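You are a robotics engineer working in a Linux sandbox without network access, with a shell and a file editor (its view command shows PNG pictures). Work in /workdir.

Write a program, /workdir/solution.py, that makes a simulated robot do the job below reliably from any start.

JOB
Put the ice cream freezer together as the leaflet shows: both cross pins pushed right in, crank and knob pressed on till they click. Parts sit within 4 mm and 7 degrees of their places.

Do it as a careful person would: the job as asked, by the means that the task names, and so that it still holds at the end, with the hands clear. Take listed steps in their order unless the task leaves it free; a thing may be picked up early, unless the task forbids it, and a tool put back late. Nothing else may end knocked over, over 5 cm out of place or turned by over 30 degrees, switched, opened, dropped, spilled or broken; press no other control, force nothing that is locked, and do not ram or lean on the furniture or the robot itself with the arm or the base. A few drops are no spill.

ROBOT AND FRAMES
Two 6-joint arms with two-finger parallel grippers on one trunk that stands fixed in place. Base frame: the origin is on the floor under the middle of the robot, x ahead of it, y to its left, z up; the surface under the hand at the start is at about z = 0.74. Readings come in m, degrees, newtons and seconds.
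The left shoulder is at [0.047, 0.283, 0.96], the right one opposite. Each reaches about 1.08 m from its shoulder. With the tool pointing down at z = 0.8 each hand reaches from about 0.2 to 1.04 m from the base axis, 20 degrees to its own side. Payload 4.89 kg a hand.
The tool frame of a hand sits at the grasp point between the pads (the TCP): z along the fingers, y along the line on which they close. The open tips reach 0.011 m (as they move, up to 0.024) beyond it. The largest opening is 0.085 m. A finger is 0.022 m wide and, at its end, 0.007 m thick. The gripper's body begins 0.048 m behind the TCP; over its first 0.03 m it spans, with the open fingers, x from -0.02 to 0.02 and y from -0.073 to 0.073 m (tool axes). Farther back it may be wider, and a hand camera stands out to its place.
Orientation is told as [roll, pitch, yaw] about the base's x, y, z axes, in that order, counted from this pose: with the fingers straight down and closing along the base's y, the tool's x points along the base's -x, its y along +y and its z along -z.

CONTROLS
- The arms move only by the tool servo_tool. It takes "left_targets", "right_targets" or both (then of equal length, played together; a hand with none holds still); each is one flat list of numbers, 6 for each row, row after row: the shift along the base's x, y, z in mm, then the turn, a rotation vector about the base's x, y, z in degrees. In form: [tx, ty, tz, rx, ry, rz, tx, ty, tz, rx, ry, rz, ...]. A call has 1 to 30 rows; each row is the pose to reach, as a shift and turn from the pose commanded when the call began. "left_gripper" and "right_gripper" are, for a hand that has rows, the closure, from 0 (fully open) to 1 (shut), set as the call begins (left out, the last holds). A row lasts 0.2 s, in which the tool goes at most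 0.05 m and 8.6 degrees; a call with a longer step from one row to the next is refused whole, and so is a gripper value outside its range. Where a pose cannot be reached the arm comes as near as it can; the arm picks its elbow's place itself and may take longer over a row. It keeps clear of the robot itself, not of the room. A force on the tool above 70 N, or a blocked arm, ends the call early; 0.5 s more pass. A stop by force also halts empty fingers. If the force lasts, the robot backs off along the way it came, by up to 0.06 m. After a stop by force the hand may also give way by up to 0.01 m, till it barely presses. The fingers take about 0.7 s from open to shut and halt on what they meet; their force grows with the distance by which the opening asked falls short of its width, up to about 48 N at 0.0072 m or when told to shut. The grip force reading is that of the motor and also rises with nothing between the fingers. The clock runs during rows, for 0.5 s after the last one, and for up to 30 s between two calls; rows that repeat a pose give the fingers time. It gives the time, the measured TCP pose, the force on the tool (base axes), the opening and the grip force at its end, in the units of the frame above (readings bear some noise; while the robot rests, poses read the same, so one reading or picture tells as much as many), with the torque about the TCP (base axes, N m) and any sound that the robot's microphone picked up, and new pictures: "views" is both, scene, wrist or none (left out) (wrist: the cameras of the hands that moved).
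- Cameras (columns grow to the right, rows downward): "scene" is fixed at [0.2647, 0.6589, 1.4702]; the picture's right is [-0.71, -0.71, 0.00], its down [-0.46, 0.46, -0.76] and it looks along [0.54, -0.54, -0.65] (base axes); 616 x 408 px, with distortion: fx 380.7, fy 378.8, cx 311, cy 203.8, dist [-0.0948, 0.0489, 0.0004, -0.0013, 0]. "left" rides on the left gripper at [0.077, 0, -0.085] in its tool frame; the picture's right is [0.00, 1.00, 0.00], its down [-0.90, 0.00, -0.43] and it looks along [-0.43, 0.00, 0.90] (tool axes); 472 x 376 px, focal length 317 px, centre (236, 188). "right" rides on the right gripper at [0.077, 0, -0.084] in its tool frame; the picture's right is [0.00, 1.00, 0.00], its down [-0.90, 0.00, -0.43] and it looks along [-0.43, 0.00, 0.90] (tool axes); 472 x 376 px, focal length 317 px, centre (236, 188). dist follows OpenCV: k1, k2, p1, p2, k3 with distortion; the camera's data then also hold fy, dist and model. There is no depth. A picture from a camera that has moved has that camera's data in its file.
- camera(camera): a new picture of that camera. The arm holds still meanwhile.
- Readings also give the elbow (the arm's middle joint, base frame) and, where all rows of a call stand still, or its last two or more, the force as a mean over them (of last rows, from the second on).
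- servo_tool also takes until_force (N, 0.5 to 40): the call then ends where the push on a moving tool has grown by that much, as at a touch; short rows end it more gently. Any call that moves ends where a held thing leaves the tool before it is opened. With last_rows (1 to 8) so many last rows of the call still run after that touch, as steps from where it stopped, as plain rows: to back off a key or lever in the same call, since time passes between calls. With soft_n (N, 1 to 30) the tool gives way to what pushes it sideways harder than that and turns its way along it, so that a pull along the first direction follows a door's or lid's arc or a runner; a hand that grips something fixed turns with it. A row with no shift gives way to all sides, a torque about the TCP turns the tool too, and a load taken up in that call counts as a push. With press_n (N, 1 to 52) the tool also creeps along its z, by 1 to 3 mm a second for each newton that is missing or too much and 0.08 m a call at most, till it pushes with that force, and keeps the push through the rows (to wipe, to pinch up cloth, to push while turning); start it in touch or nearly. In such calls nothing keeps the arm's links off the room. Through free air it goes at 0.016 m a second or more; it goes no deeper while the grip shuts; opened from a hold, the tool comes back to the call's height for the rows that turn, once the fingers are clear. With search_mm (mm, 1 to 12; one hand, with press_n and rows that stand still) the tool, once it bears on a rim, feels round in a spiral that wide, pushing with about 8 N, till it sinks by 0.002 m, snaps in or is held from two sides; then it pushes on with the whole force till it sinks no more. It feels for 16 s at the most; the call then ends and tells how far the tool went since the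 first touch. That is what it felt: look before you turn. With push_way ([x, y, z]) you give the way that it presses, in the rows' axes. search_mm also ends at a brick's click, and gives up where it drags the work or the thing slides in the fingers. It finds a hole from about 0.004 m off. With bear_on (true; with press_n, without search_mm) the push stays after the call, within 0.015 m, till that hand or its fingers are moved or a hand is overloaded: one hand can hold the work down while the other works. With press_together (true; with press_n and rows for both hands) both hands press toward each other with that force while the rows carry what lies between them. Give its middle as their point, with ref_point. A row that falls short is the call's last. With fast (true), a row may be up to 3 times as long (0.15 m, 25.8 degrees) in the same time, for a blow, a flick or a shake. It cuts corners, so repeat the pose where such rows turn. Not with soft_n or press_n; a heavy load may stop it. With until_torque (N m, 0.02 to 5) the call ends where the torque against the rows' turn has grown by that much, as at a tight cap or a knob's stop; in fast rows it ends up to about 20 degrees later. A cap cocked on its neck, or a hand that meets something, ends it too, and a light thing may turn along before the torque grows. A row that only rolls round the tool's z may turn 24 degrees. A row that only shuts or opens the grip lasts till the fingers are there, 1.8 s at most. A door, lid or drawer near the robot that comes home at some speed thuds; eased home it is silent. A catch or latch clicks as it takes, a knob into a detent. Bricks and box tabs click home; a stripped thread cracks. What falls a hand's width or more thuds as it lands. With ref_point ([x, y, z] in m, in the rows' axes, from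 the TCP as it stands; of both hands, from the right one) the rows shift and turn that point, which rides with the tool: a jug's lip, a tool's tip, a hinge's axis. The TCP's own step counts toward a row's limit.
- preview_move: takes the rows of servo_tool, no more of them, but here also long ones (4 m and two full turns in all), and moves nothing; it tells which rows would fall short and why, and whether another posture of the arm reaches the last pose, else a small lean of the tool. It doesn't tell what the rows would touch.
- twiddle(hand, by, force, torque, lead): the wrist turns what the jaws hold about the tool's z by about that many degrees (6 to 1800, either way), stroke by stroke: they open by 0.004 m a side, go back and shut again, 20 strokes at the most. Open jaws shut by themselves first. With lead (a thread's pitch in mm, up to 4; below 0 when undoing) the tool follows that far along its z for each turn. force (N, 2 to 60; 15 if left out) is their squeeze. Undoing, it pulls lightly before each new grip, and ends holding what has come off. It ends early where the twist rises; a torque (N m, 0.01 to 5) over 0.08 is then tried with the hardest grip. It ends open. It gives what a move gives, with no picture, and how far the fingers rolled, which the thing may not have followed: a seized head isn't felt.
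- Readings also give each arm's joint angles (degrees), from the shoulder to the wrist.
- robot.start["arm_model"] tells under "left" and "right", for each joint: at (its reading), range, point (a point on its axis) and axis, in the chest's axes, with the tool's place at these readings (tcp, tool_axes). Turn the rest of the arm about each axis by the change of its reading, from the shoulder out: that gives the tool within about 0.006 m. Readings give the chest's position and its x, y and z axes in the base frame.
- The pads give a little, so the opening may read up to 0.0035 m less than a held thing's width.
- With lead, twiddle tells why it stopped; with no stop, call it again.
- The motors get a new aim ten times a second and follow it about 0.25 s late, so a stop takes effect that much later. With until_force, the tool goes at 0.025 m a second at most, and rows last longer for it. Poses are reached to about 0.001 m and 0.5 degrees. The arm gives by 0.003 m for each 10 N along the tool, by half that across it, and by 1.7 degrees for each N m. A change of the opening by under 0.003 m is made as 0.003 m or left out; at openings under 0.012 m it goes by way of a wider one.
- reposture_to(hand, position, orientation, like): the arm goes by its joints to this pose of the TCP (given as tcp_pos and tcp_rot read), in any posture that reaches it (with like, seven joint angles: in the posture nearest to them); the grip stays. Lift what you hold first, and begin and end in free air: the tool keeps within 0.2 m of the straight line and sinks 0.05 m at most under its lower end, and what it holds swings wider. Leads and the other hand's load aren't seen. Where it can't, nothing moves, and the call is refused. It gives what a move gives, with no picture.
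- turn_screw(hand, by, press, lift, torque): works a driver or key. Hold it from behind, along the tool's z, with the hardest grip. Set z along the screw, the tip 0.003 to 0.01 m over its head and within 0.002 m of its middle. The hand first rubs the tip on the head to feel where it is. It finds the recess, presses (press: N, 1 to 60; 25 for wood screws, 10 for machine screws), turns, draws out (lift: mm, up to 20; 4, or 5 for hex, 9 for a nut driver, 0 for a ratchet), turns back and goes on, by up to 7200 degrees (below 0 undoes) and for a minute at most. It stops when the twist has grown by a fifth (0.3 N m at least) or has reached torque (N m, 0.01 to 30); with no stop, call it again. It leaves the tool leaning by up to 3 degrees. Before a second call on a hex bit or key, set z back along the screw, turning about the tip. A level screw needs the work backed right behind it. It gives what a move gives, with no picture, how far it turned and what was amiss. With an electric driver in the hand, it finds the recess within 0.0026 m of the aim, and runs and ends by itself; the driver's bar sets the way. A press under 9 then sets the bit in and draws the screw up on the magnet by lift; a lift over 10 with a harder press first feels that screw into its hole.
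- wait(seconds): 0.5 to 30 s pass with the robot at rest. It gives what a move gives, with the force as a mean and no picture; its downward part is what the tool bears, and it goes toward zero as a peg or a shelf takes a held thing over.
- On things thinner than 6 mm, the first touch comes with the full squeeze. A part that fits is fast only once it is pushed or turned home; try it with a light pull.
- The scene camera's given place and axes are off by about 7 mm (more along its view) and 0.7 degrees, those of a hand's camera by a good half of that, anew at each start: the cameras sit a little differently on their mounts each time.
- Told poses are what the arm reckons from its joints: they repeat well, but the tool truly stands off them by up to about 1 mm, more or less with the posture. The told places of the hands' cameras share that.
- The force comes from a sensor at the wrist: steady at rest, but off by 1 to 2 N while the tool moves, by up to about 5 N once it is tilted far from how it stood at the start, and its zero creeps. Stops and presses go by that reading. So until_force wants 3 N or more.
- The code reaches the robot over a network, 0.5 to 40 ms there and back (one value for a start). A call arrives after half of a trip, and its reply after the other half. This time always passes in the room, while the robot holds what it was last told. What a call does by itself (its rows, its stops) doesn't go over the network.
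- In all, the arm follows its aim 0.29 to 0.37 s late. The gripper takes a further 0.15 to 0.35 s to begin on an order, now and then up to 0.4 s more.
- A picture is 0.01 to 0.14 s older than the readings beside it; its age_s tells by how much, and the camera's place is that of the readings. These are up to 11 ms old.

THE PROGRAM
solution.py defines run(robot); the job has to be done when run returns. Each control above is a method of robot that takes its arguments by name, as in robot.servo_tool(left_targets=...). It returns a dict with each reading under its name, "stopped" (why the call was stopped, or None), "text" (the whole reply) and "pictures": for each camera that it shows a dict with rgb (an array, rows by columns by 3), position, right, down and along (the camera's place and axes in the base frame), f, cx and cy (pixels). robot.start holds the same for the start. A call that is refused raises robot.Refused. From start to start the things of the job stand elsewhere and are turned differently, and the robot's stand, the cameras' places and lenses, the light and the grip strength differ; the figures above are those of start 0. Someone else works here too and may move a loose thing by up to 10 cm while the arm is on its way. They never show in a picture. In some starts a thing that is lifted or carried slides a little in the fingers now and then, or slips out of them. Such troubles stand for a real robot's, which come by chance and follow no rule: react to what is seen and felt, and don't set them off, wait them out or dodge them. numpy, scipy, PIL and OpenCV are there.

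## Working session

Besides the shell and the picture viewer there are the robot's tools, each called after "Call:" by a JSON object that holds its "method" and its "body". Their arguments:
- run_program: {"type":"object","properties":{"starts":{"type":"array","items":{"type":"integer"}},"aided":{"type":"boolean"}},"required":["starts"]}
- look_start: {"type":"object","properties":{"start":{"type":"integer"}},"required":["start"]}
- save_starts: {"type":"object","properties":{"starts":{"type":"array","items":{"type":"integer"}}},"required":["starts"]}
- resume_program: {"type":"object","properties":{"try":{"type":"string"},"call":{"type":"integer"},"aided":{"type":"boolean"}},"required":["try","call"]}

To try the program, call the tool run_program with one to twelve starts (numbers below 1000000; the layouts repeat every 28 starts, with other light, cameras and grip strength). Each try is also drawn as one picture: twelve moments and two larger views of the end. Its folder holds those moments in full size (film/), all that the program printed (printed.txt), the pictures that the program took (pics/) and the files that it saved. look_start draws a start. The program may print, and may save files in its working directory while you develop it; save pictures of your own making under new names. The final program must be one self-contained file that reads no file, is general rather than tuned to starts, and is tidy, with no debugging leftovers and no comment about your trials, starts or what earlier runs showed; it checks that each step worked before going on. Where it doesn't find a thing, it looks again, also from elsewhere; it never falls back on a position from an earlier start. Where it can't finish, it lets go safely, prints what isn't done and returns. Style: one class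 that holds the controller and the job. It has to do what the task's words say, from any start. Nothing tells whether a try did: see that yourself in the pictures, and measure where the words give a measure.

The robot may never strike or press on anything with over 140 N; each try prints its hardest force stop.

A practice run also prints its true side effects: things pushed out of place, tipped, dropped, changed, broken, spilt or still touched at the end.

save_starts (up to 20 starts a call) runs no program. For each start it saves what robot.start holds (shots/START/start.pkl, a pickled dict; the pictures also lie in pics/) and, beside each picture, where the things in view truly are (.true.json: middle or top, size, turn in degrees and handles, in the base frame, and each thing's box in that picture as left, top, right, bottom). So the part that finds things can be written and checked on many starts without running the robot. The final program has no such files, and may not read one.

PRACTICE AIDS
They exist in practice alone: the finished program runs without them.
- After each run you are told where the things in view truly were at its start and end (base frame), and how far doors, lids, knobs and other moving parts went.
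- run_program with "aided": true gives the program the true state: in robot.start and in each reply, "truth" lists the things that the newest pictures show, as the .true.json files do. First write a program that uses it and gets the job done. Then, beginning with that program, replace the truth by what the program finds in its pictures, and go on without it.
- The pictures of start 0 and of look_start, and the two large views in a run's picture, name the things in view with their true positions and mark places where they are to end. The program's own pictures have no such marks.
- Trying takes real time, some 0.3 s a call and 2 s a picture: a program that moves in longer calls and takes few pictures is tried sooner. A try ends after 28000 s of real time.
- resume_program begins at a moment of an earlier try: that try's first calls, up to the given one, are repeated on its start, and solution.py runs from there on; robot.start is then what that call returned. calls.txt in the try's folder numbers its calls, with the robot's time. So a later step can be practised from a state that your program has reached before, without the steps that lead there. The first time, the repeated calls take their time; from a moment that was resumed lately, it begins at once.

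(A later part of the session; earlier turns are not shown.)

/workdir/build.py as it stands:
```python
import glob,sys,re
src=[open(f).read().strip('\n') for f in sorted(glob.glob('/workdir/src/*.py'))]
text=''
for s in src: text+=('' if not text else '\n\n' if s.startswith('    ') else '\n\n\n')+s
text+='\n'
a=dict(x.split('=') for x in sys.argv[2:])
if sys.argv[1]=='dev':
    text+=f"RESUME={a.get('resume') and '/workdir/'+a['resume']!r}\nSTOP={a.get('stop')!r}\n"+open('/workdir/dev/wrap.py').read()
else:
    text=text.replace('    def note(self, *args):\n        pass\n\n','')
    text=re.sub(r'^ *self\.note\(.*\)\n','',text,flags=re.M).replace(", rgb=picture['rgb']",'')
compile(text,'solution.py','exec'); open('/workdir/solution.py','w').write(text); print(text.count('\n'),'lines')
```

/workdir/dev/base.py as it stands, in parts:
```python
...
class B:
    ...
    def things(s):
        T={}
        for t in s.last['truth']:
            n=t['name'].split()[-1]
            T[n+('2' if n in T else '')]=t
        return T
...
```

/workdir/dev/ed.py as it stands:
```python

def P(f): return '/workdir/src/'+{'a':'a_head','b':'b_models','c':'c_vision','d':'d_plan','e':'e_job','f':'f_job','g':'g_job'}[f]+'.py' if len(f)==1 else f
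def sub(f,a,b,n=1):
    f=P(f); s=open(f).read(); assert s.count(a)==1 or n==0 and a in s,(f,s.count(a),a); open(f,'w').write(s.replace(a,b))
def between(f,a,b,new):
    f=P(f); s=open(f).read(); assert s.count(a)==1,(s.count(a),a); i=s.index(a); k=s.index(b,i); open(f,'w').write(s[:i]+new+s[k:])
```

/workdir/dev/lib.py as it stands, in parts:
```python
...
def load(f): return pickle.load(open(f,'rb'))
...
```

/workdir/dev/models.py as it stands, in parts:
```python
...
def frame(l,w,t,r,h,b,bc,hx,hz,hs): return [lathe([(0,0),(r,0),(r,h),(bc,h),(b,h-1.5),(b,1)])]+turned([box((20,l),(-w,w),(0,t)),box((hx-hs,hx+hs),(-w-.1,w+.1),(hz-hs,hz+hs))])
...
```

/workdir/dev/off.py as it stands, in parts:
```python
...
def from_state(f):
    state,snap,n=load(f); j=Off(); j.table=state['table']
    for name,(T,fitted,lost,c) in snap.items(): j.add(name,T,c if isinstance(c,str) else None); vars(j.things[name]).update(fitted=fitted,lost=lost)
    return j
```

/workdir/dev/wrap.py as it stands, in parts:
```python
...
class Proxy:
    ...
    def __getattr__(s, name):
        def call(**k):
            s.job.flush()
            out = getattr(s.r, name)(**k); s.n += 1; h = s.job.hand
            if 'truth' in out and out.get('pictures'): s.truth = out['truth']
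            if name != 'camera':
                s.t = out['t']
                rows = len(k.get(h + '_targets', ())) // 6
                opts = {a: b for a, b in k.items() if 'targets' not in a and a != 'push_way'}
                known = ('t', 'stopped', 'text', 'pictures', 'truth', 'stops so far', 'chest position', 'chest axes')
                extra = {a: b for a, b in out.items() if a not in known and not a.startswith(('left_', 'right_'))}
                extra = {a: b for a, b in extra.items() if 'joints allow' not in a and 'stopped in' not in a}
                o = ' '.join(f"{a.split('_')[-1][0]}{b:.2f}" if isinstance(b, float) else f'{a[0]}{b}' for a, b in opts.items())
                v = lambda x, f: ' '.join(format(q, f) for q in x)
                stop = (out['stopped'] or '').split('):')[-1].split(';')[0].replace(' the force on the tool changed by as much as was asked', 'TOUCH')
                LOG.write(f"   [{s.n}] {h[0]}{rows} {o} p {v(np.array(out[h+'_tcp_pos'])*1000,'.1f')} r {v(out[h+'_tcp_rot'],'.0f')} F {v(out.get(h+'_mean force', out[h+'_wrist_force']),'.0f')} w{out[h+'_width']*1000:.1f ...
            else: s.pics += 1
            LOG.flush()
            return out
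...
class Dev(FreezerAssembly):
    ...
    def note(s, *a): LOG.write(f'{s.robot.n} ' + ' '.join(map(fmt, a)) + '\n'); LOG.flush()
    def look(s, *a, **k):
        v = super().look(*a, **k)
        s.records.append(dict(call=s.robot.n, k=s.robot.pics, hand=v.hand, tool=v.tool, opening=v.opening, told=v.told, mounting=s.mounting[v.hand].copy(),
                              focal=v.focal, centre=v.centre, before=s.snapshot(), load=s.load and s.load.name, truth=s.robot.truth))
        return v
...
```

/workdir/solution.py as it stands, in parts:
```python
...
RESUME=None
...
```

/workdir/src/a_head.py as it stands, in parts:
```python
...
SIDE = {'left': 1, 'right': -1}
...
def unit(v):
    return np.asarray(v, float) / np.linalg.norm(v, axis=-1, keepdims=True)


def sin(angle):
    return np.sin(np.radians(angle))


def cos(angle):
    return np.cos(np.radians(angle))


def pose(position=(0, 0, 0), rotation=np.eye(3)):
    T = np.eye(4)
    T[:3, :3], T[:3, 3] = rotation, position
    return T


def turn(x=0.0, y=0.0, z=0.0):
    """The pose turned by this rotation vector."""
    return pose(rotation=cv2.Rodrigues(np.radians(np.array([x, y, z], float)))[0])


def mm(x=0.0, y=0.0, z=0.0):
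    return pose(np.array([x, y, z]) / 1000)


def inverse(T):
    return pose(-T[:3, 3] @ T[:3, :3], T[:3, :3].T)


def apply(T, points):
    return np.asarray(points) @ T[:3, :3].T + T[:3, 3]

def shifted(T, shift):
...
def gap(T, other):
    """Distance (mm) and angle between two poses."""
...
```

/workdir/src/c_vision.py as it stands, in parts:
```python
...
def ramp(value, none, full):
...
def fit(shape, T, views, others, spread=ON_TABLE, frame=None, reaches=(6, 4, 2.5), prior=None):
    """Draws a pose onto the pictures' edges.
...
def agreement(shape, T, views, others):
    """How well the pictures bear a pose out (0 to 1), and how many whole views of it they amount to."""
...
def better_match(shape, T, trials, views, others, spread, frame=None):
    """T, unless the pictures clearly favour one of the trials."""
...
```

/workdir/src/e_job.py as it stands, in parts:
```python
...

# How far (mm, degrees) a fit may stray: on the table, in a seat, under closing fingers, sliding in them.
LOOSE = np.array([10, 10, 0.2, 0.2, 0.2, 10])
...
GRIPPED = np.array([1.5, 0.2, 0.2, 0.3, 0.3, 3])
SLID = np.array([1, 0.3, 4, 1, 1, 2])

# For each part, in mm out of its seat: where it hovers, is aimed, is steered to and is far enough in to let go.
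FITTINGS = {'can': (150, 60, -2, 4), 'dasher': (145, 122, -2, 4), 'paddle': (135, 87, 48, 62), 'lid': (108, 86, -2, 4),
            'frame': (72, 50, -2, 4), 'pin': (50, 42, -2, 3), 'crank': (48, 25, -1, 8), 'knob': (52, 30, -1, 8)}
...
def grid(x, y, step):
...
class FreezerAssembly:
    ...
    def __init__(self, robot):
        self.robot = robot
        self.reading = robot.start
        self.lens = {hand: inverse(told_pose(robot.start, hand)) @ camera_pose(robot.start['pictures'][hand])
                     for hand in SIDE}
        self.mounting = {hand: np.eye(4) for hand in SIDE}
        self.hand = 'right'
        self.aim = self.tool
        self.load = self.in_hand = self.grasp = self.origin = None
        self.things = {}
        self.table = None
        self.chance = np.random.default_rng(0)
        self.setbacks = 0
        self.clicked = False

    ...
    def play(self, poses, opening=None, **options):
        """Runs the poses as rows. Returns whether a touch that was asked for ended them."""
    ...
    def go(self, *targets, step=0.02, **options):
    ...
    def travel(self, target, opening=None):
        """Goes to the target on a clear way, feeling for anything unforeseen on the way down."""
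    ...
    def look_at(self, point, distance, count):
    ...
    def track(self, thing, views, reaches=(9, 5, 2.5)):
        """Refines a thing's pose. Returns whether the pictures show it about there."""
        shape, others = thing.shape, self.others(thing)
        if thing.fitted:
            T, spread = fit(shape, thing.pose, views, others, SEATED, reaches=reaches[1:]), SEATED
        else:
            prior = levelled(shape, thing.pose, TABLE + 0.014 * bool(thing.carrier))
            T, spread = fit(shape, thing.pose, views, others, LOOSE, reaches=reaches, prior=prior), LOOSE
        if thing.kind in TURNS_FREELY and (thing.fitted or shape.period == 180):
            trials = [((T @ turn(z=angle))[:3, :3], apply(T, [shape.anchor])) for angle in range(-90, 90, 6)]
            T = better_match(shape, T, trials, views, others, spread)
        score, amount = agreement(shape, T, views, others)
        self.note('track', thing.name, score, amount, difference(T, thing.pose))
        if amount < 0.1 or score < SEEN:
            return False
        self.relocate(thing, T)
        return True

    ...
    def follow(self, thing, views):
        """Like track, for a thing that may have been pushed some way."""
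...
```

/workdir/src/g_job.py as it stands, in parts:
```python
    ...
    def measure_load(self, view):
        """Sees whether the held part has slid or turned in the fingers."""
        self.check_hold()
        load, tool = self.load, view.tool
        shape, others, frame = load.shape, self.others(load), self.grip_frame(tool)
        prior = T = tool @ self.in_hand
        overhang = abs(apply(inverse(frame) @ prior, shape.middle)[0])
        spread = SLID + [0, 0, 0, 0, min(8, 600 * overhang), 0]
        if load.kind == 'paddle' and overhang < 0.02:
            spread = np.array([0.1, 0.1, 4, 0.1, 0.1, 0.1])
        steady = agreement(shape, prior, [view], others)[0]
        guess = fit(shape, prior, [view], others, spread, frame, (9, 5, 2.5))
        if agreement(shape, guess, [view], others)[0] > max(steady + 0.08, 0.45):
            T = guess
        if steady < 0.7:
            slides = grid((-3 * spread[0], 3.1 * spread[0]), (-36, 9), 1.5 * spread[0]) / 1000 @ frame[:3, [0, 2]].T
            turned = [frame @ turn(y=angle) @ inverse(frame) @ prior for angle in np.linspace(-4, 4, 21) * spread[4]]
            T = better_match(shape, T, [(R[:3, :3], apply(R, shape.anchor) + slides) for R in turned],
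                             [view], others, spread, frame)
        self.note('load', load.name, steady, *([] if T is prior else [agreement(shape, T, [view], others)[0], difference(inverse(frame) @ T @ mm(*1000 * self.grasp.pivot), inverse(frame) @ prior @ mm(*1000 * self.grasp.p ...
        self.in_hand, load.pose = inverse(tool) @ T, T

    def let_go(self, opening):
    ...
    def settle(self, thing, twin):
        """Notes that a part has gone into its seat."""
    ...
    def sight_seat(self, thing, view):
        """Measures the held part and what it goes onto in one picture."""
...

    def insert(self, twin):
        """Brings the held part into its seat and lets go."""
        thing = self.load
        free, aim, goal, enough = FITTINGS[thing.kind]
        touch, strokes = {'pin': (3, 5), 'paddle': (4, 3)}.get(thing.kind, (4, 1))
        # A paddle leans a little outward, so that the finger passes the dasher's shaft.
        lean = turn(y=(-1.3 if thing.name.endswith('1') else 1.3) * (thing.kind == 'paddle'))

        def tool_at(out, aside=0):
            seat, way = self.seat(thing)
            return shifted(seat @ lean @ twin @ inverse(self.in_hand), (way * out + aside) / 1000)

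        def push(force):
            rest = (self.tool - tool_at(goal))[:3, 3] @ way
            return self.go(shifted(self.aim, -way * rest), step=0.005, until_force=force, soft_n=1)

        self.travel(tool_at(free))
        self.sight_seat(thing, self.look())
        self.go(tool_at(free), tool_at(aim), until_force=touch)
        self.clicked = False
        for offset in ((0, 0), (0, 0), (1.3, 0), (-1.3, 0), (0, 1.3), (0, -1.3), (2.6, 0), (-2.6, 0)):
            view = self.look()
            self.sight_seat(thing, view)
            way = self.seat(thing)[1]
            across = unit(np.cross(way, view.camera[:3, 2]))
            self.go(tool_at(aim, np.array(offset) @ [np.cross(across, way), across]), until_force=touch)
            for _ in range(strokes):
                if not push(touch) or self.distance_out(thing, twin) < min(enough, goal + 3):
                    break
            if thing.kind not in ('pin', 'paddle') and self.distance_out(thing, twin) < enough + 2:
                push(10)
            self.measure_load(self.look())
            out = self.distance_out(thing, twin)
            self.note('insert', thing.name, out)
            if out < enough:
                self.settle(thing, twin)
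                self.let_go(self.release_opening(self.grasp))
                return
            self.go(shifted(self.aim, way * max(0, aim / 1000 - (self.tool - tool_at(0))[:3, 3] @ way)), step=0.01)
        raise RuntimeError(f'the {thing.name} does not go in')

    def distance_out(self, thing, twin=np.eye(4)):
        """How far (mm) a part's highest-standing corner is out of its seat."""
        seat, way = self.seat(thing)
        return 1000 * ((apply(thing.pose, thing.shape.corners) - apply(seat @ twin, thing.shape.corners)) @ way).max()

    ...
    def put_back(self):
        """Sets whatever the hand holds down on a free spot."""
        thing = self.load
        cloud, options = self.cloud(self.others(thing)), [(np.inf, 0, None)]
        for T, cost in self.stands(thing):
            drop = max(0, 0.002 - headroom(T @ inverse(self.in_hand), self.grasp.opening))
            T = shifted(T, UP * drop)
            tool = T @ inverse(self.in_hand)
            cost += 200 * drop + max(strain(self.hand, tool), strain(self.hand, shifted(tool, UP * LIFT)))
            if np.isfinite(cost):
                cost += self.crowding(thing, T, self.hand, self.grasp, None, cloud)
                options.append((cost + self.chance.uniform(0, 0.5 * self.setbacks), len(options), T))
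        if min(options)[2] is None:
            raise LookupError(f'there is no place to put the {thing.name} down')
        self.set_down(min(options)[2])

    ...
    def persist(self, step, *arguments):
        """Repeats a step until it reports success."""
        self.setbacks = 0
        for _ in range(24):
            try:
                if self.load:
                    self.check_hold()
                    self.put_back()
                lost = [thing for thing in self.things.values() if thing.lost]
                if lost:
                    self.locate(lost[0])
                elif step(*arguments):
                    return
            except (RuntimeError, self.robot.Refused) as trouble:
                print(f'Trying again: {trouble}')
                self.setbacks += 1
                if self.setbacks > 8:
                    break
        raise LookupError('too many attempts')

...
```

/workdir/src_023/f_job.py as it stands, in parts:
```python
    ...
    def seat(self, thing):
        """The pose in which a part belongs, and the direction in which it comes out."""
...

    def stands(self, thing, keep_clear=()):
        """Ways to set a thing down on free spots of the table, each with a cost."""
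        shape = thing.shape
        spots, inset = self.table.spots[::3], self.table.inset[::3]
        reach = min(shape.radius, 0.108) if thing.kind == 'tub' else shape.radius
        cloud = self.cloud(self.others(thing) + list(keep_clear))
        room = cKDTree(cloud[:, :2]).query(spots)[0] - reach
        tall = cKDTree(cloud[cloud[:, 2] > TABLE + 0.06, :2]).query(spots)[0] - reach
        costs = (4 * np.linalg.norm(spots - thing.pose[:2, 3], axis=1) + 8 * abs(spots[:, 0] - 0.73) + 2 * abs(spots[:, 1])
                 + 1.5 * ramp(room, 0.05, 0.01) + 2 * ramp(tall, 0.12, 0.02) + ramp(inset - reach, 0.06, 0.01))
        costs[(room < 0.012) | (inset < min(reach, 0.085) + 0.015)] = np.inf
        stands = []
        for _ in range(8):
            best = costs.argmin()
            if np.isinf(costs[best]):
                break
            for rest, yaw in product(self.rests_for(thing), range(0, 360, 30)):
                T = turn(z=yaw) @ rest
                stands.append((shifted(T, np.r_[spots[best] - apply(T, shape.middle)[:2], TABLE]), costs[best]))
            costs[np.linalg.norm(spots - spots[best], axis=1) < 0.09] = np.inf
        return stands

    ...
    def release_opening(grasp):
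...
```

View /workdir/dev/v.png

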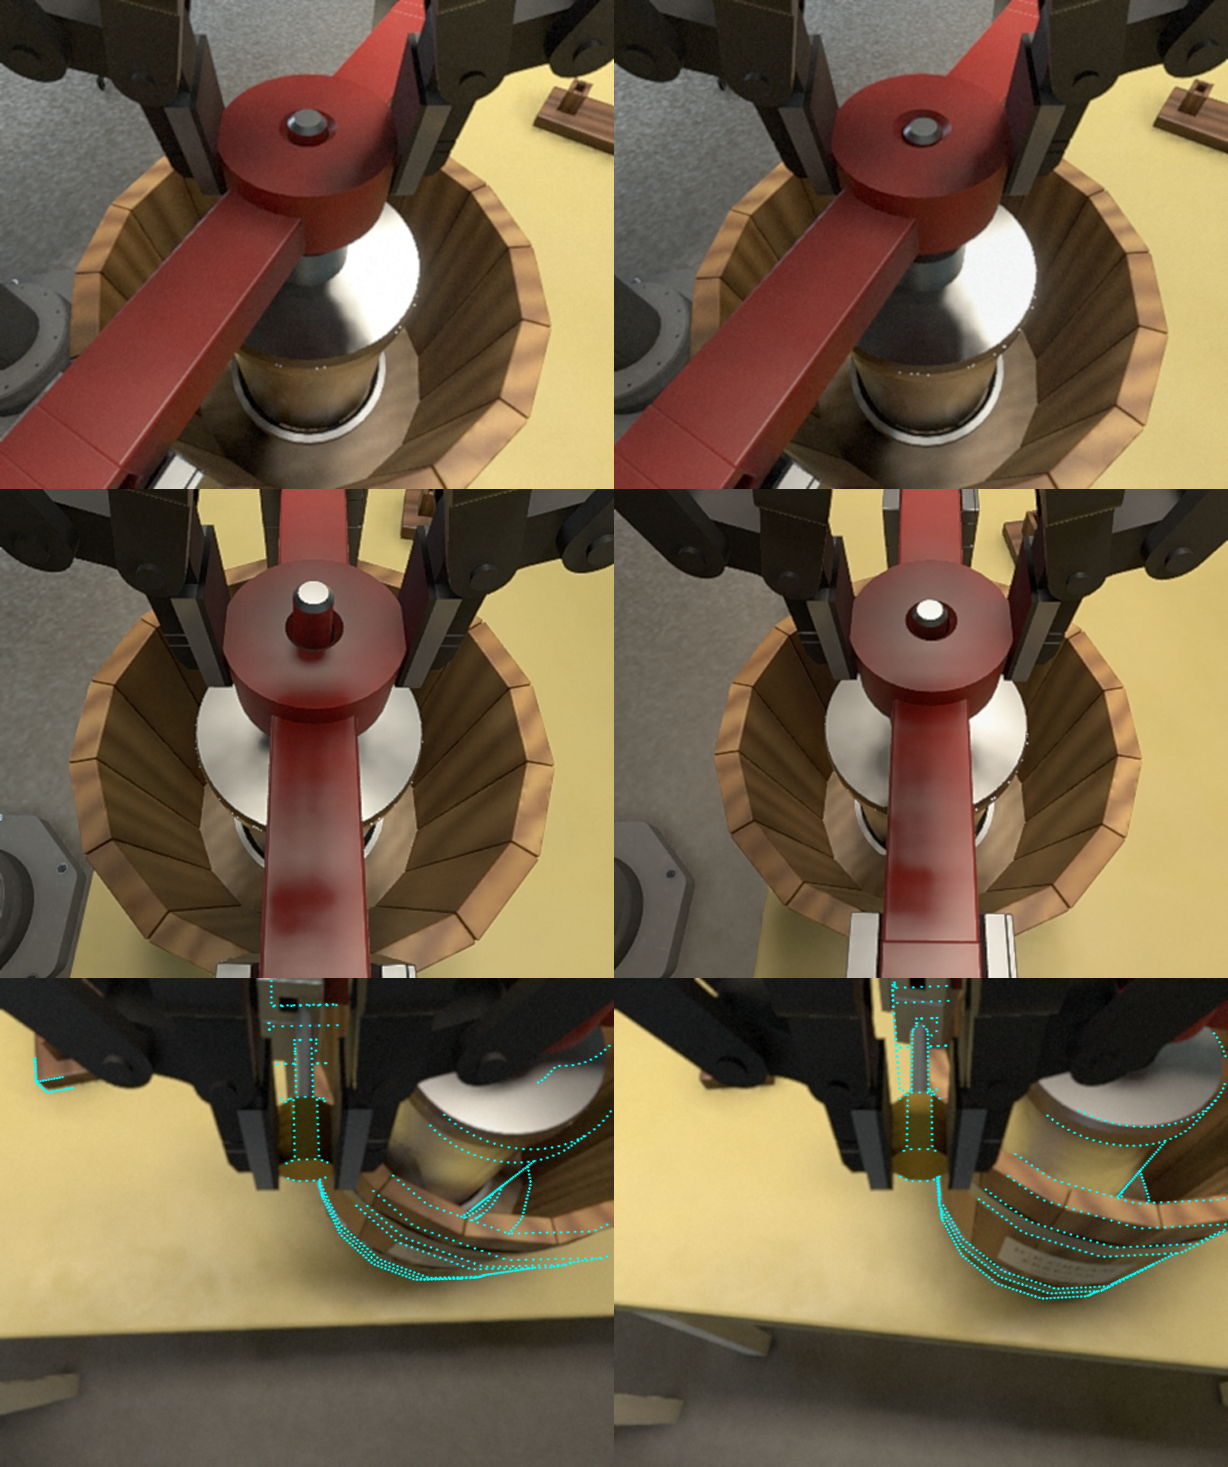

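```bash
cd /workdir; python - <<'EOF'
import glob,re
import numpy as np
for f in sorted(glob.glob('runs/02[345]*/log.txt')):
    prev=None
    for l in open(f):
        m=re.match(r'(\d+) load (\D+\d?) (\d\.\d\d)( \d\.\d\d \[[^\]]*\])? \| err (\[[^\]]*\]) (y\S+ t\d+)',l)
        if m:
            if m[4] and 'tub' not in m[2] and 'frame' not in m[2]: print(f[5:16].replace('_start',':'),m[1],m[2],m[3],m[4],prev,'->',m[5],m[6].split()[1])
            prev=m[5]
        elif 'gripped' in l: prev='grip'
EOF
echo; for f in runs/02[345]*/log.txt; do awk '/===== install pin/{p=1} /===== install crank/{p=0} p&&/u3 s1/{for(i=1;i<=NF;i++) if($i=="p"){ if(!x0)x0=px; printf "%.0f%s ",42-($(i+1)-x0),/TOUCH/?"T":""}} p&&/^   \[/&&!/u3 s1/{for(i=1;i<=NF;i++) if($i=="p") px=$(i+1); x0=0} p&&/insert pin/{printf "=> %s | ",$NF} END{print ""}' $f; done
```

```text
023:0/ 287 crank 0.52  0.66 [0.1 0.9 1.2 -0.6 0.8 0.7] [0.9 0.6 -0.7] -> [-0.1 -0.2 1.0] t0
023:0/ 316 knob 0.75  0.84 [0.8 -0.1 2.3 0.3 0.7 0.0] [-0.7 -0.5 1.6] -> [-0.2 -0.4 3.4] t1
023:1/ 201 pin 1 0.82  0.95 [-0.2 -0.0 -0.1 0.0 1.3 -0.6] [1.7 2.3 0.0] -> [-0.4 1.1 0.1] t0
023:1/ 224 pin 2 0.76  0.89 [0.4 0.0 -0.9 -0.1 2.9 -0.6] [0.9 -2.6 -0.4] -> [-1.1 -0.8 1.1] t3
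023:1/ 247 crank 0.63  0.73 [0.6 0.0 -0.2 -0.9 3.2 -0.2] [1.3 -2.8 0.2] -> [0.2 -0.5 -1.4] t87
023:1/ 263 crank 0.39  0.75 [-0.4 0.5 -2.2 -3.9 2.6 2.9] [-0.7 -0.1 0.3] -> [-1.4 0.2 -1.2] t4
023:2/ 128 paddle 1 0.84  0.94 [0.0 0.1 -0.0 0.1 -0.0 -0.0] grip -> [0.7 -1.1 -0.4] t1
023:2/ 133 paddle 1 0.85  0.94 [0.0 0.1 0.5 0.0 -0.0 -0.0] [0.7 -0.8 0.1] -> [0.7 -0.6 0.6] t2
023:2/ 136 paddle 1 0.47  0.58 [-0.0 -0.2 -0.5 -0.1 -0.0 0.0] [0.7 -0.6 0.6] -> [1.1 -0.8 -0.0] t2
023:2/ 309 knob 0.82  1.00 [-2.1 -0.0 0.8 0.6 -2.5 0.4] [-0.3 -0.1 1.0] -> [-1.6 -0.2 0.0] t3
024:33 262 crank 0.59  0.68 [0.1 0.3 0.3 0.8 -1.1 0.3] [-2.0 0.1 -0.3] -> [-1.8 0.3 -1.5] t0
025:31 165 lid 0.51  0.66 [-0.4 0.0 0.4 -0.3 -2.2 -1.4] [-0.2 0.2 -0.8] -> [0.4 -0.8 -1.3] t3
025:31 228 pin 1 0.70  0.79 [0.0 -0.0 -0.6 0.0 2.2 -0.7] grip -> [-4.1 1.3 -0.9] t0
025:31 230 pin 1 0.83  0.93 [0.7 -0.3 -1.1 0.3 -2.0 0.7] [-4.1 1.3 -0.9] -> [0.9 -0.4 -3.0] t3
025:31 244 pin 1 0.81  1.00 [0.1 0.1 -0.1 -0.3 -0.1 -0.9] [0.9 0.7 -1.9] -> [1.0 0.4 -2.1] t1
025:34 140 paddle 2 0.43  0.58 [-0.3 0.0 -3.3 0.0 -0.4 -0.0] [1.0 -1.4 0.1] -> [0.8 -0.2 -0.1] t2
025:34 233 pin 1 0.85  0.93 [0.1 -0.2 -0.3 -0.1 2.5 0.8] [0.1 -0.2 0.8] -> [-0.6 0.2 1.0] t3
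025:34 275 crank 0.64  0.77 [1.0 -0.0 0.8 0.3 1.9 -0.4] [-4.4 -4.1 0.9] -> [0.1 -1.0 0.0] t2
025:34 322 knob 0.46  0.95 [-1.7 0.1 1.1 3.5 -1.5 -0.5] [-0.8 -0.8 1.1] -> [-1.7 -0.8 0.5] t4
025:35 241 pin 1 0.84  0.98 [-0.8 0.0 1.0 -0.1 0.8 -0.6] [0.1 -0.5 0.2] -> [-0.3 0.2 1.6] t0
025:35 346 crank 0.69  0.78 [-0.7 0.2 0.8 0.2 0.3 0.1] [-0.3 0.8 0.9] -> [4.6 2.5 1.2] t89
025:37 56 pin 2 0.85  0.98 [-0.4 -0.1 0.4 -0.4 0.8 0.6] [1.6 2.8 -0.2] -> [0.1 -0.1 0.5] t0
025:37 272 pin 2 0.84  0.95 [0.2 -0.0 -0.2 -0.6 -0.4 1.0] grip -> [-0.1 0.0 -0.1] t0
025:37 275 pin 2 0.79  0.99 [-0.7 0.1 1.0 0.5 0.8 -0.6] [-0.1 0.0 -0.1] -> [1.9 0.2 1.3] t1
025:39 53 pin 1 0.86  0.96 [-0.2 -0.1 0.1 -0.7 0.4 0.6] grip -> [0.8 -1.9 -0.4] t0
025:39 96 can 0.67  0.93 [-0.4 -0.0 -0.4 -0.2 -0.3 0.4] [-0.1 0.2 0.1] -> [0.1 0.8 -0.3] t0
025:39 188 lid 0.67  0.80 [0.1 -0.1 0.5 -0.1 -0.7 -0.6] [1.1 -1.0 -0.6] -> [1.1 -1.0 -0.7] t1
025:39 499 knob 0.88  0.99 [-1.0 -0.0 1.1 0.2 1.1 0.3] [-0.8 0.4 0.3] -> [-1.9 -0.1 1.1] t1
025:39 502 knob 0.84  0.97 [-0.1 -0.0 0.2 0.1 2.0 0.3] [-1.9 -0.1 1.1] -> [-1.7 -0.1 1.8] t2
025:40 72 pin 2 0.84  0.96 [-0.1 -0.1 -0.2 -0.7 1.0 0.4] grip -> [-0.1 1.3 0.2] t0
025:40 324 crank 0.69  0.79 [0.4 -0.1 0.1 0.2 2.0 0.1] [3.8 0.5 -0.6] -> [-0.0 1.1 0.5] t2
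025:40 379 knob 0.57  0.75 [0.4 -0.0 1.1 0.1 -1.4 -0.0] [0.7 0.4 2.4] -> [0.4 -0.4 2.9] t2
025:40 384 knob 0.70  0.83 [0.0 0.0 0.4 -0.1 -1.7 -0.0] [0.6 -0.3 3.0] -> [0.3 -0.1 3.2] t3
025:40 395 knob 0.70  0.78 [0.2 0.0 0.4 0.1 -2.2 -0.1] [0.4 0.0 3.4] -> [1.2 -0.2 3.6] t1

35T 18T 1T => -0.37 | 35T 0T => -0.67 | 
-1T => -0.02 | -1T => -0.66 | 
0T => -0.30 | -0T => 0.22 | 
0T => -0.29 | 0T => -0.02 | 
7T -0T => -0.11 | -0T => -0.43 | 
36T 33T 32T 29T 24T => 23.36 | 11T 4T 3T 2T => 0.41 | 
0T => -0.09 | -0T => -0.13 | 
36T 32T 28T 25T 20T => 21.56 | 34T 1T => 0.32 | 0T => 0.11 | 
2T -2T => -1.19 | 1T => 0.71 | 
-0T => -0.35 | -0T => -1.46 | 

-0T => -0.67 | 0T => -0.11 | 
-1T => -1.32 | -1T => -0.81 | 
```

```bash
cd /workdir; tail -12 runs/025_start38/log.txt | cut -c1-140; cd dev; cat > t6.py <<'EOF'
from off import *
j=from_state('../runs/025_start38/state_151.pkl'); f=j.things['frame']
f.pose=j.seat(f)[0]@mm(z=50)
for T,c in j.stands(f)[::12]: print(T[:3,3].round(2),round(c,1))
print({n:t.pose[:2,3].round(2) for n,t in j.things.items()})
print(j.table.spots.min(0),j.table.spots.max(0))
EOF
python t6.py
```

```text
203 track dasher 0.90 0.02 [0.7 0.5 0.0 -0.0 0.0 -0.1] | err [-0.4 0.7 -0.0] y-90 t0 z758
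   [204] r2 u4 p 731.1 110.2 975.9 r 1 -4 121 F -0 0 -2 w46.5  
   [205] r12 u4 s1 p 731.6 110.0 965.7 r 1 -4 121 F -0 0 -3 w46.5 TOUCH 
206 load frame 0.85 | err [-0.8 -0.2 0.8] y91 t1 z936
206 insert frame 40.76
   [207] r2  p 731.8 110.2 974.8 r 1 -4 121 F -1 0 -2 w46.5  
207 !!!! RuntimeError('the frame does not go in')
   [208] r13 u5 p 732.3 110.3 926.4 r 1 -4 121 F -0 0 -2 w46.5 TOUCH 
   [209] r4 g0.18 p 731.3 109.4 926.4 r 1 -4 121 F 0 0 -1 w70.0  
   [210] r5  p 734.4 106.8 986.1 r 1 -4 121 F 0 0 -0 w70.0  
   [211] r4 u12 p 730.4 105.1 1036.1 r 1 -4 121 F 0 -0 -0 w70.0  
   [212] r22 g0.00 p 419.7 -600.1 1120.0 r 0 -0 0 F -1 1 -1 w84.8  
[0.98 0.3  0.74] 3.9
[1.03 0.22 0.74] 4.1
[0.7  0.6  0.74] 4.5
[0.98 0.15 0.74] 4.5
[0.88 0.29 0.74] 4.6
[1.05 0.36 0.74] 4.8
[0.74 0.34 0.74] 5.1
[1.1  0.28 0.74] 5.1
{'tub': array([0.73, 0.11]), 'leaflet': array([ 0.98, -0.22]), 'can': array([0.73, 0.11]), 'lid': array([0.73, 0.11]), 'frame': array([0.73, 0.11]), 'holder': array([0.85, 0.46]), 'paddle 1': array([0.73, 0.09]), 'paddle 2': array([0.73, 0.14]), 'dasher': array([0.73, 0.11]), 'crank': array([ 0.87, -0.09]), 'pin 1': array([ 0.77, -0.09]), 'pin 2': array([ 0.66, -0.1 ]), 'knob': array([ 0.73, -0.27])}
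[ 0.595 -0.5  ] [1.285 0.7  ]
```

```bash
cd /workdir; for f in runs/02[345]*/log.txt; do awk '/===== install pin/{p=1} /===== install crank/{p=0} p&&/track tub/{printf "%s/%s ",$4,$5} END{print ""}' $f; done | cut -c1-150; cd dev; cat > e1.py <<'EOF'
from ed import *
sub('e',"SLID = np.array([1, 0.3, 4, 1, 1, 2])","SLID = np.array([1, 0.3, 4, 1, 1, 2])\nSAGGED = np.array([0.2, 0.2, 4, 0.3, 1, 0.5])")
sub('e',"under closing fingers, sliding in them.","under closing fingers, pushed or sagging in them.")
between('g',"        spread = SLID + [0, 0, 0, 0, min(8","        self.note('load'",'''        swing = np.array([0, 0, 0, 0, min(8, 600 * overhang), 0])
        sagged, spread = SAGGED + swing, SLID + swing
        if load.kind == 'paddle' and overhang < 0.02:
            sagged = spread = np.array([0.1, 0.1, 4, 0.1, 0.1, 0.1])
        score = steady = agreement(shape, prior, [view], others)[0]
        for freedom, gain in ((sagged, 0.05), (spread, 0.15)):
            guess = fit(shape, prior, [view], others, freedom, frame, (9, 5, 2.5))
            better = agreement(shape, guess, [view], others)[0]
            if better > max(score + gain, 0.45):
                T, score = guess, better
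        if score < 0.6:
            slides = grid((-3 * spread[0], 3.1 * spread[0]), (-36, 9), 1.5 * spread[0]) / 1000 @ frame[:3, [0, 2]].T
            turned = [frame @ turn(y=angle) @ inverse(frame) @ prior for angle in np.linspace(-4, 4, 21) * spread[4]]
            T = better_match(shape, T, [(R[:3, :3], apply(R, shape.anchor) + slides) for R in turned],
                             [view], others, spread, frame)
''')
sub('e','''            T = better_match(shape, T, trials, views, others, spread)
        score, amount''','''            T = better_match(shape, T, trials, views, others, spread)
        if thing.kind == 'tub' and (gap(T, thing.pose) > (3, 2)).any():
            places = apply(T, shape.anchor) + grid((-0.009, 0.01), (-0.009, 0.01), 0.003) @ np.eye(2, 3)
            trials = [((T @ turn(z=angle))[:3, :3], places) for angle in range(-34, 35, 2)]
            T = better_match(shape, T, trials, views, others, spread)
        score, amount''')
between('g',"    def insert(self, twin):","    def distance_out",'''    def insert(self, twin):
        """Brings the held part into its seat and lets go."""
        thing = self.load
        free, aim, goal, enough = FITTINGS[thing.kind]
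        touch = 3 if thing.kind == 'pin' else 4
        # A paddle leans a little outward, so that the finger passes the dasher's shaft.
        lean = turn(y=(-1.3 if thing.name.endswith('1') else 1.3) * (thing.kind == 'paddle'))

        def tool_at(out, aside=0):
            seat, way = self.seat(thing)
            return shifted(seat @ lean @ twin @ inverse(self.in_hand), (way * out + aside) / 1000)

        def depth():
            return 1000 * (self.tool - tool_at(0))[:3, 3] @ way

        def push(to, force, step=0.005):
            return self.go(shifted(self.aim, way * (to - depth()) / 1000), step=step, until_force=force, soft_n=1)

        def work_in():
            if thing.kind == 'pin' and push(32, touch, 0.002):
                return
            for _ in range(3):
                if not push(goal, touch) or depth() < goal + 3 or thing.kind not in ('pin', 'paddle') and depth() > 20:
                    break
            for radius in (1.5, 2.5, 3.5):
                if thing.kind == 'frame' and 2.5 < depth() < 24:
                    self.stir(tool_at(depth(), (self.things['tub'].pose - self.seat(thing)[0])[:3, 3] * [1000, 1000, 0]), radius, 4)
            if thing.kind == 'lid' and depth() < 10:
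                self.stir(self.aim, 1, 14)
            if thing.kind not in ('pin', 'paddle', 'lid') and depth() < enough + 2:
                push(goal, 10)

        self.travel(tool_at(free))
        self.sight_seat(thing, self.look())
        self.go(tool_at(free), tool_at(aim), until_force=touch)
        self.clicked = False
        for offset in ((0, 0), (0, 0), (1.5, 0), (-1.5, 0), (0, 1.5), (0, -1.5), (3, 0), (-3, 0)):
            view = self.look()
            self.sight_seat(thing, view)
            way = self.seat(thing)[1]
            across = unit(np.cross(way, view.camera[:3, 2]))
            self.go(tool_at(aim, np.array(offset) @ [np.cross(across, way), across]), until_force=touch)
            work_in()
            self.sight_seat(thing, self.look())
            out = self.distance_out(thing, twin)
            self.note('insert', thing.name, out)
            if out < enough:
                self.settle(thing, twin)
                self.let_go(self.release_opening(self.grasp))
                return
            self.go(shifted(self.aim, way * max(0, aim - depth()) / 1000), step=0.01)
        self.go(shifted(self.aim, way * (free - aim) / 1000))
        raise RuntimeError(f'the {thing.name} does not go in')

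    def stir(self, centre, radius, force):
        """Presses down while circling, so that an edge that has caught comes free."""
        circle = [shifted(centre, radius / 1000 * np.array([cos(a), sin(a), 0])) for a in range(0, 361, 30)]
        self.play(circle + [centre] * 3, press_n=force, push_way=[0, 0, -1])

''')
sub('g','''        for T, cost in self.stands(thing):
            drop''','''        for T, cost in self.stands(thing, hand=self.hand) + [(self.origin.pose, 2)] * (not self.origin.carrier):
            drop''')
sub('f',"def stands(self, thing, keep_clear=()):","def stands(self, thing, keep_clear=(), hand=None):")
sub('f','''        costs[(room < 0.012)''','''        if hand:
            costs += 10 * ramp(np.linalg.norm(spots - [0.06, 0.42 * SIDE[hand]], axis=1), 0.75, 0.95)
        costs[(room < 0.012)''')
sub('g','''        self.setbacks = 0
        for _ in range(24):''','''        self.setbacks, shaken = 0, False
        for _ in range(30):''')
sub('g','''                elif step(*arguments):
                    return
''','''                elif shaken:
                    shaken, tub = False, self.things['tub']
                    tub.lost = not self.follow(tub, self.look_at(apply(tub.pose, tub.shape.anchor), 0.38, 2))
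                elif step(*arguments):
                    return
''')
sub('g','''                self.setbacks += 1
''','''                self.setbacks, shaken = self.setbacks + 1, True
''')
sub('/workdir/dev/wrap.py','''w{out[h+'_width']*1000:.1f} {stop}''','''w{out[h+'_width']*1000:.1f}{' T'+v(out[h+'_torque'],'.2f') if 'press_n' in k else ''} {stop}''')
EOF
python e1.py; cd ..; python build.py dev resume=runs/025_start38/state_130.pkl stop=crank; ls runs/025_start38/*.pkl runs/025_start3[1459]/state* | sed 's/runs.025_start//; s/state_//; s/.pkl//' | tr '\n' ' '; grep -h "=====" runs/025_start38/log.txt
```

```text
0.90/0.25 0.89/0.27 0.88/0.24 0.85/0.27 
0.82/0.24 0.91/0.21 0.81/0.34 0.83/0.35 
0.93/0.35 0.91/0.37 0.92/0.34 0.89/0.33 
0.84/0.37 0.88/0.37 0.90/0.34 0.81/0.36 
0.89/0.34 0.88/0.34 0.86/0.35 0.82/0.34 
0.80/0.30 0.74/0.29 0.33/0.28 0.33/0.28 0.61/0.28 0.60/0.33 0.64/0.34 0.58/1.66 
0.87/0.33 0.87/0.33 0.78/0.33 0.71/0.32 
0.88/0.25 0.94/0.23 0.23/0.23 0.23/0.23 0.40/0.22 0.38/1.42 0.95/4.21 0.93/0.34 0.92/0.35 0.91/0.34 0.90/0.35 
0.90/0.35 0.88/0.35 0.85/0.35 0.77/0.34 
0.91/0.34 0.88/0.33 0.91/0.24 0.91/0.21 

0.80/0.34 0.77/0.34 0.85/0.38 0.76/0.40 
0.85/0.23 0.90/0.22 0.91/0.34 0.89/0.34 
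1866 lines
31/104 31/125 31/146 31/168 31/216 31/24 31/61 31/83 34/106 34/127 34/148 34/170 34/219 34/24 34/241 34/262 34/309 34/337 34/61 34/83 35/118 35/139 35/160 35/181 35/203 35/227 35/24 35/310 35/333 35/396 35/424 35/94 38/records 38/108 38/129 38/151 38/24 38/45 38/66 38/87 39/105 39/127 39/148 39/169 39/191 39/24 39/379 39/403 39/425 39/474 39/518 39/81 24 ===== place_tub call 24 cpu 56.83
45 ===== install can call 45 cpu 58.29
66 ===== install dasher call 66 cpu 59.66
87 ===== install paddle 1 call 87 cpu 62.63
108 ===== install paddle 2 call 108 cpu 65.54
129 ===== install lid call 129 cpu 68.35
151 ===== install frame call 151 cpu 70.41
```

```bash
cd /workdir; python build.py dev resume=runs/025_start38/state_129.pkl stop=crank
```

```text
1866 lines
```

Call:
{"method": "resume_program", "body": {"try": "025_start38", "call": 129, "aided": true}}

```text
start 38: the program crashed; ended at 259 s after 0 calls; force stops 0; side effects: none; picture: runs/026_start38/film.png
truly, at the start (base frame, m): ice cream freezer tub middle [0.775, 0.104, 0.828], turned 40.0 degrees; cream can middle [1.003, 0.141, 0.798], turned -92.0 degrees; freezer dasher middle [0.976, 0.338, 0.831], turned -156.0 degrees; beech paddle middle [0.824, 0.463, 0.804], turned -95.0 degrees; beech paddle middle [0.88, 0.458, 0.804], turned -95.0 degrees; can lid middle [0.703, 0.503, 0.756], turned 94.0 degrees; crank frame middle [0.922, -0.172, 0.752], turned -92.0 degrees; cross pin middle [0.763, -0.087, 0.748], turned 87.0 degrees; cross pin middle [0.667, -0.098, 0.748], turned -82.0 degrees; freezer crank middle [0.855, -0.124, 0.752], turned -89.0 degrees; crank knob middle [0.723, -0.292, 0.753], turned 67.0 degrees; paddle holder middle [0.852, 0.46, 0.758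], turned -95.0 degrees
truly, at the end (base frame, m): ice cream freezer tub middle [0.732, 0.111, 0.828], turned -89.0 degrees; cream can middle [0.732, 0.111, 0.812], turned -142.0 degrees; freezer dasher middle [0.731, 0.112, 0.849], turned -90.0 degrees; beech paddle middle [0.731, 0.135, 0.813], turned -87.0 degrees; beech paddle middle [0.732, 0.089, 0.813], turned -90.0 degrees; can lid middle [0.703, 0.503, 0.756], turned 94.0 degrees; crank frame middle [0.922, -0.172, 0.752], turned -92.0 degrees; cross pin middle [0.763, -0.087, 0.748], turned 87.0 degrees; cross pin middle [0.667, -0.098, 0.748], turned -82.0 degrees; freezer crank middle [0.855, -0.124, 0.752], turned -89.0 degrees; crank knob middle [0.723, -0.292, 0.753], turned 67.0 degrees; paddle holder middle [0.852, 0.46, 0.758], turned -95.0 degrees
Traceback (most recent call last):
  File "solution.py", line 1862, in run
    p = Proxy(robot, 0); j = Dev(p); p.job = j; j.records = []
                             ~~~^^^
  File "solution.py", line 847, in __init__
    self.lens = {hand: inverse(told_pose(robot.start, hand)) @ camera_pose(robot.start['pictures'][hand])
                                                                           ~~~~~~~~~~~~~~~~~~~~~~~^^^^^^
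KeyError: 'right'
```

```bash
cd /workdir; python - <<'EOF'
import sys; sys.path.insert(0,'dev')
from ed import *
sub('/workdir/dev/wrap.py',"    p = Proxy(robot, 0); j = Dev(p)","""    p = Proxy(robot, 0)
    if RESUME:
        p.start = dict(robot.start if 'left_tcp_pos' in robot.start else robot.wait(seconds=0.5))
        p.start['pictures'] = {h: dict(right=[1, 0, 0], down=[0, 1, 0], along=[0, 0, 1], position=[0, 0, 0]) for h in SIDE}
    j = Dev(p)""")
EOF
python build.py dev resume=runs/025_start38/state_129.pkl stop=crank
```

```text
1870 lines
```

Call:
{"method": "resume_program", "body": {"try": "025_start38", "call": 129, "aided": true}}

```text
start 38: the program ran to its end; ended at 449 s after 104 calls; force stops 0; side effects: none; picture: runs/027_start38/film.png
truly, at the start (base frame, m): ice cream freezer tub middle [0.775, 0.104, 0.828], turned 40.0 degrees; cream can middle [1.003, 0.141, 0.798], turned -92.0 degrees; freezer dasher middle [0.976, 0.338, 0.831], turned -156.0 degrees; beech paddle middle [0.824, 0.463, 0.804], turned -95.0 degrees; beech paddle middle [0.88, 0.458, 0.804], turned -95.0 degrees; can lid middle [0.703, 0.503, 0.756], turned 94.0 degrees; crank frame middle [0.922, -0.172, 0.752], turned -92.0 degrees; cross pin middle [0.763, -0.087, 0.748], turned 87.0 degrees; cross pin middle [0.667, -0.098, 0.748], turned -82.0 degrees; freezer crank middle [0.855, -0.124, 0.752], turned -89.0 degrees; crank knob middle [0.723, -0.292, 0.753], turned 67.0 degrees; paddle holder middle [0.852, 0.46, 0.758], turned -95.0 degrees
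truly, at the end (base frame, m): ice cream freezer tub middle [0.732, 0.11, 0.828], turned -89.0 degrees; cream can middle [0.732, 0.111, 0.812], turned -142.0 degrees; freezer dasher middle [0.732, 0.112, 0.849], turned -90.0 degrees; can lid middle [0.732, 0.111, 0.878], turned 61.0 degrees; crank frame middle [0.732, 0.111, 0.91], turned 91.0 degrees; cross pin middle [0.719, 0.198, 0.906], turned -89.0 degrees; cross pin middle [0.721, 0.023, 0.906], turned -89.0 degrees; freezer crank middle [0.855, -0.124, 0.752], turned -89.0 degrees; crank knob middle [0.723, -0.292, 0.753], turned 67.0 degrees
Stopped (dev stop). Not done: crank, knob.
calls 233 pics 34 t 449 cpu 9 MB 165
```

```bash
cd /workdir; grep -E " s1 | p[0-9]+ |insert|seated|!!!|T-?0" runs/027_start38/log.txt | cut -c1-130
```

```text
   [146] l19 u4 s1 p 731.1 112.1 906.1 r -1 -0 -30 F 1 -1 -1 w28.0 TOUCH 
   [147] l2 u4 s1 p 731.2 112.2 905.5 r -1 -0 -30 F 1 -0 -1 w28.0 TOUCH 
   [148] l2 u4 s1 p 731.3 112.2 905.5 r -1 -0 -30 F -0 -0 2 w28.0 TOUCH 
   [149] l16 p14 p 732.2 111.6 903.4 r -0 -0 -30 F -0 -1 13 w28.0 T0.13 0.07 0.12  
150 insert lid -0.60
153 seated lid 0.91 0.76 -1.04 | err [0.8 -0.3 -1.6] y61 t0 z862
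   [172] r12 u4 s1 p 732.4 109.7 941.6 r -1 -10 121 F -1 1 -2 w46.5 TOUCH 
   [173] r5 u4 s1 p 732.3 109.3 939.1 r -0 -10 121 F -0 -0 -2 w46.5 TOUCH 
   [174] r5 u4 s1 p 732.8 109.5 926.4 r -0 -10 121 F 0 -0 -0 w46.5 TOUCH 
   [175] r2 u10 s1 p 732.7 109.5 926.4 r -0 -10 121 F 0 -0 4 w46.5  
176 insert frame 0.72
179 seated frame 0.91 0.75 1.43 | err [-0.7 -0.2 1.1] y91 t0 z898
   [198] r7 u3 s1 p 658.6 197.1 927.6 r -1 10 -179 F -1 0 -0 w16.5  
   [199] r8 u3 s1 p 692.1 197.5 928.0 r -0 9 -179 F -1 0 -0 w16.5 TOUCH 
200 insert pin 1 0.12
203 seated pin 1 0.82 0.45 -0.42 | err [-1.2 -0.7 0.3] y-89 t2 z896
   [221] r6 u3 s1 p 662.0 22.5 924.9 r 0 1 1 F -1 -1 -0 w16.5 TOUCH 
222 insert pin 2 34.50
   [226] r7 u3 s1 p 664.4 21.7 925.3 r 0 1 1 F -0 0 -1 w16.5  
   [227] r8 u3 s1 p 696.8 21.9 925.0 r 0 1 1 F -1 -0 -1 w16.5 TOUCH 
228 insert pin 2 1.05
231 seated pin 2 0.96 0.65 1.91 | err [0.2 -0.4 0.1] y-89 t2 z897
```

```bash
cd /workdir; python build.py dev
```

```text
1870 lines
```

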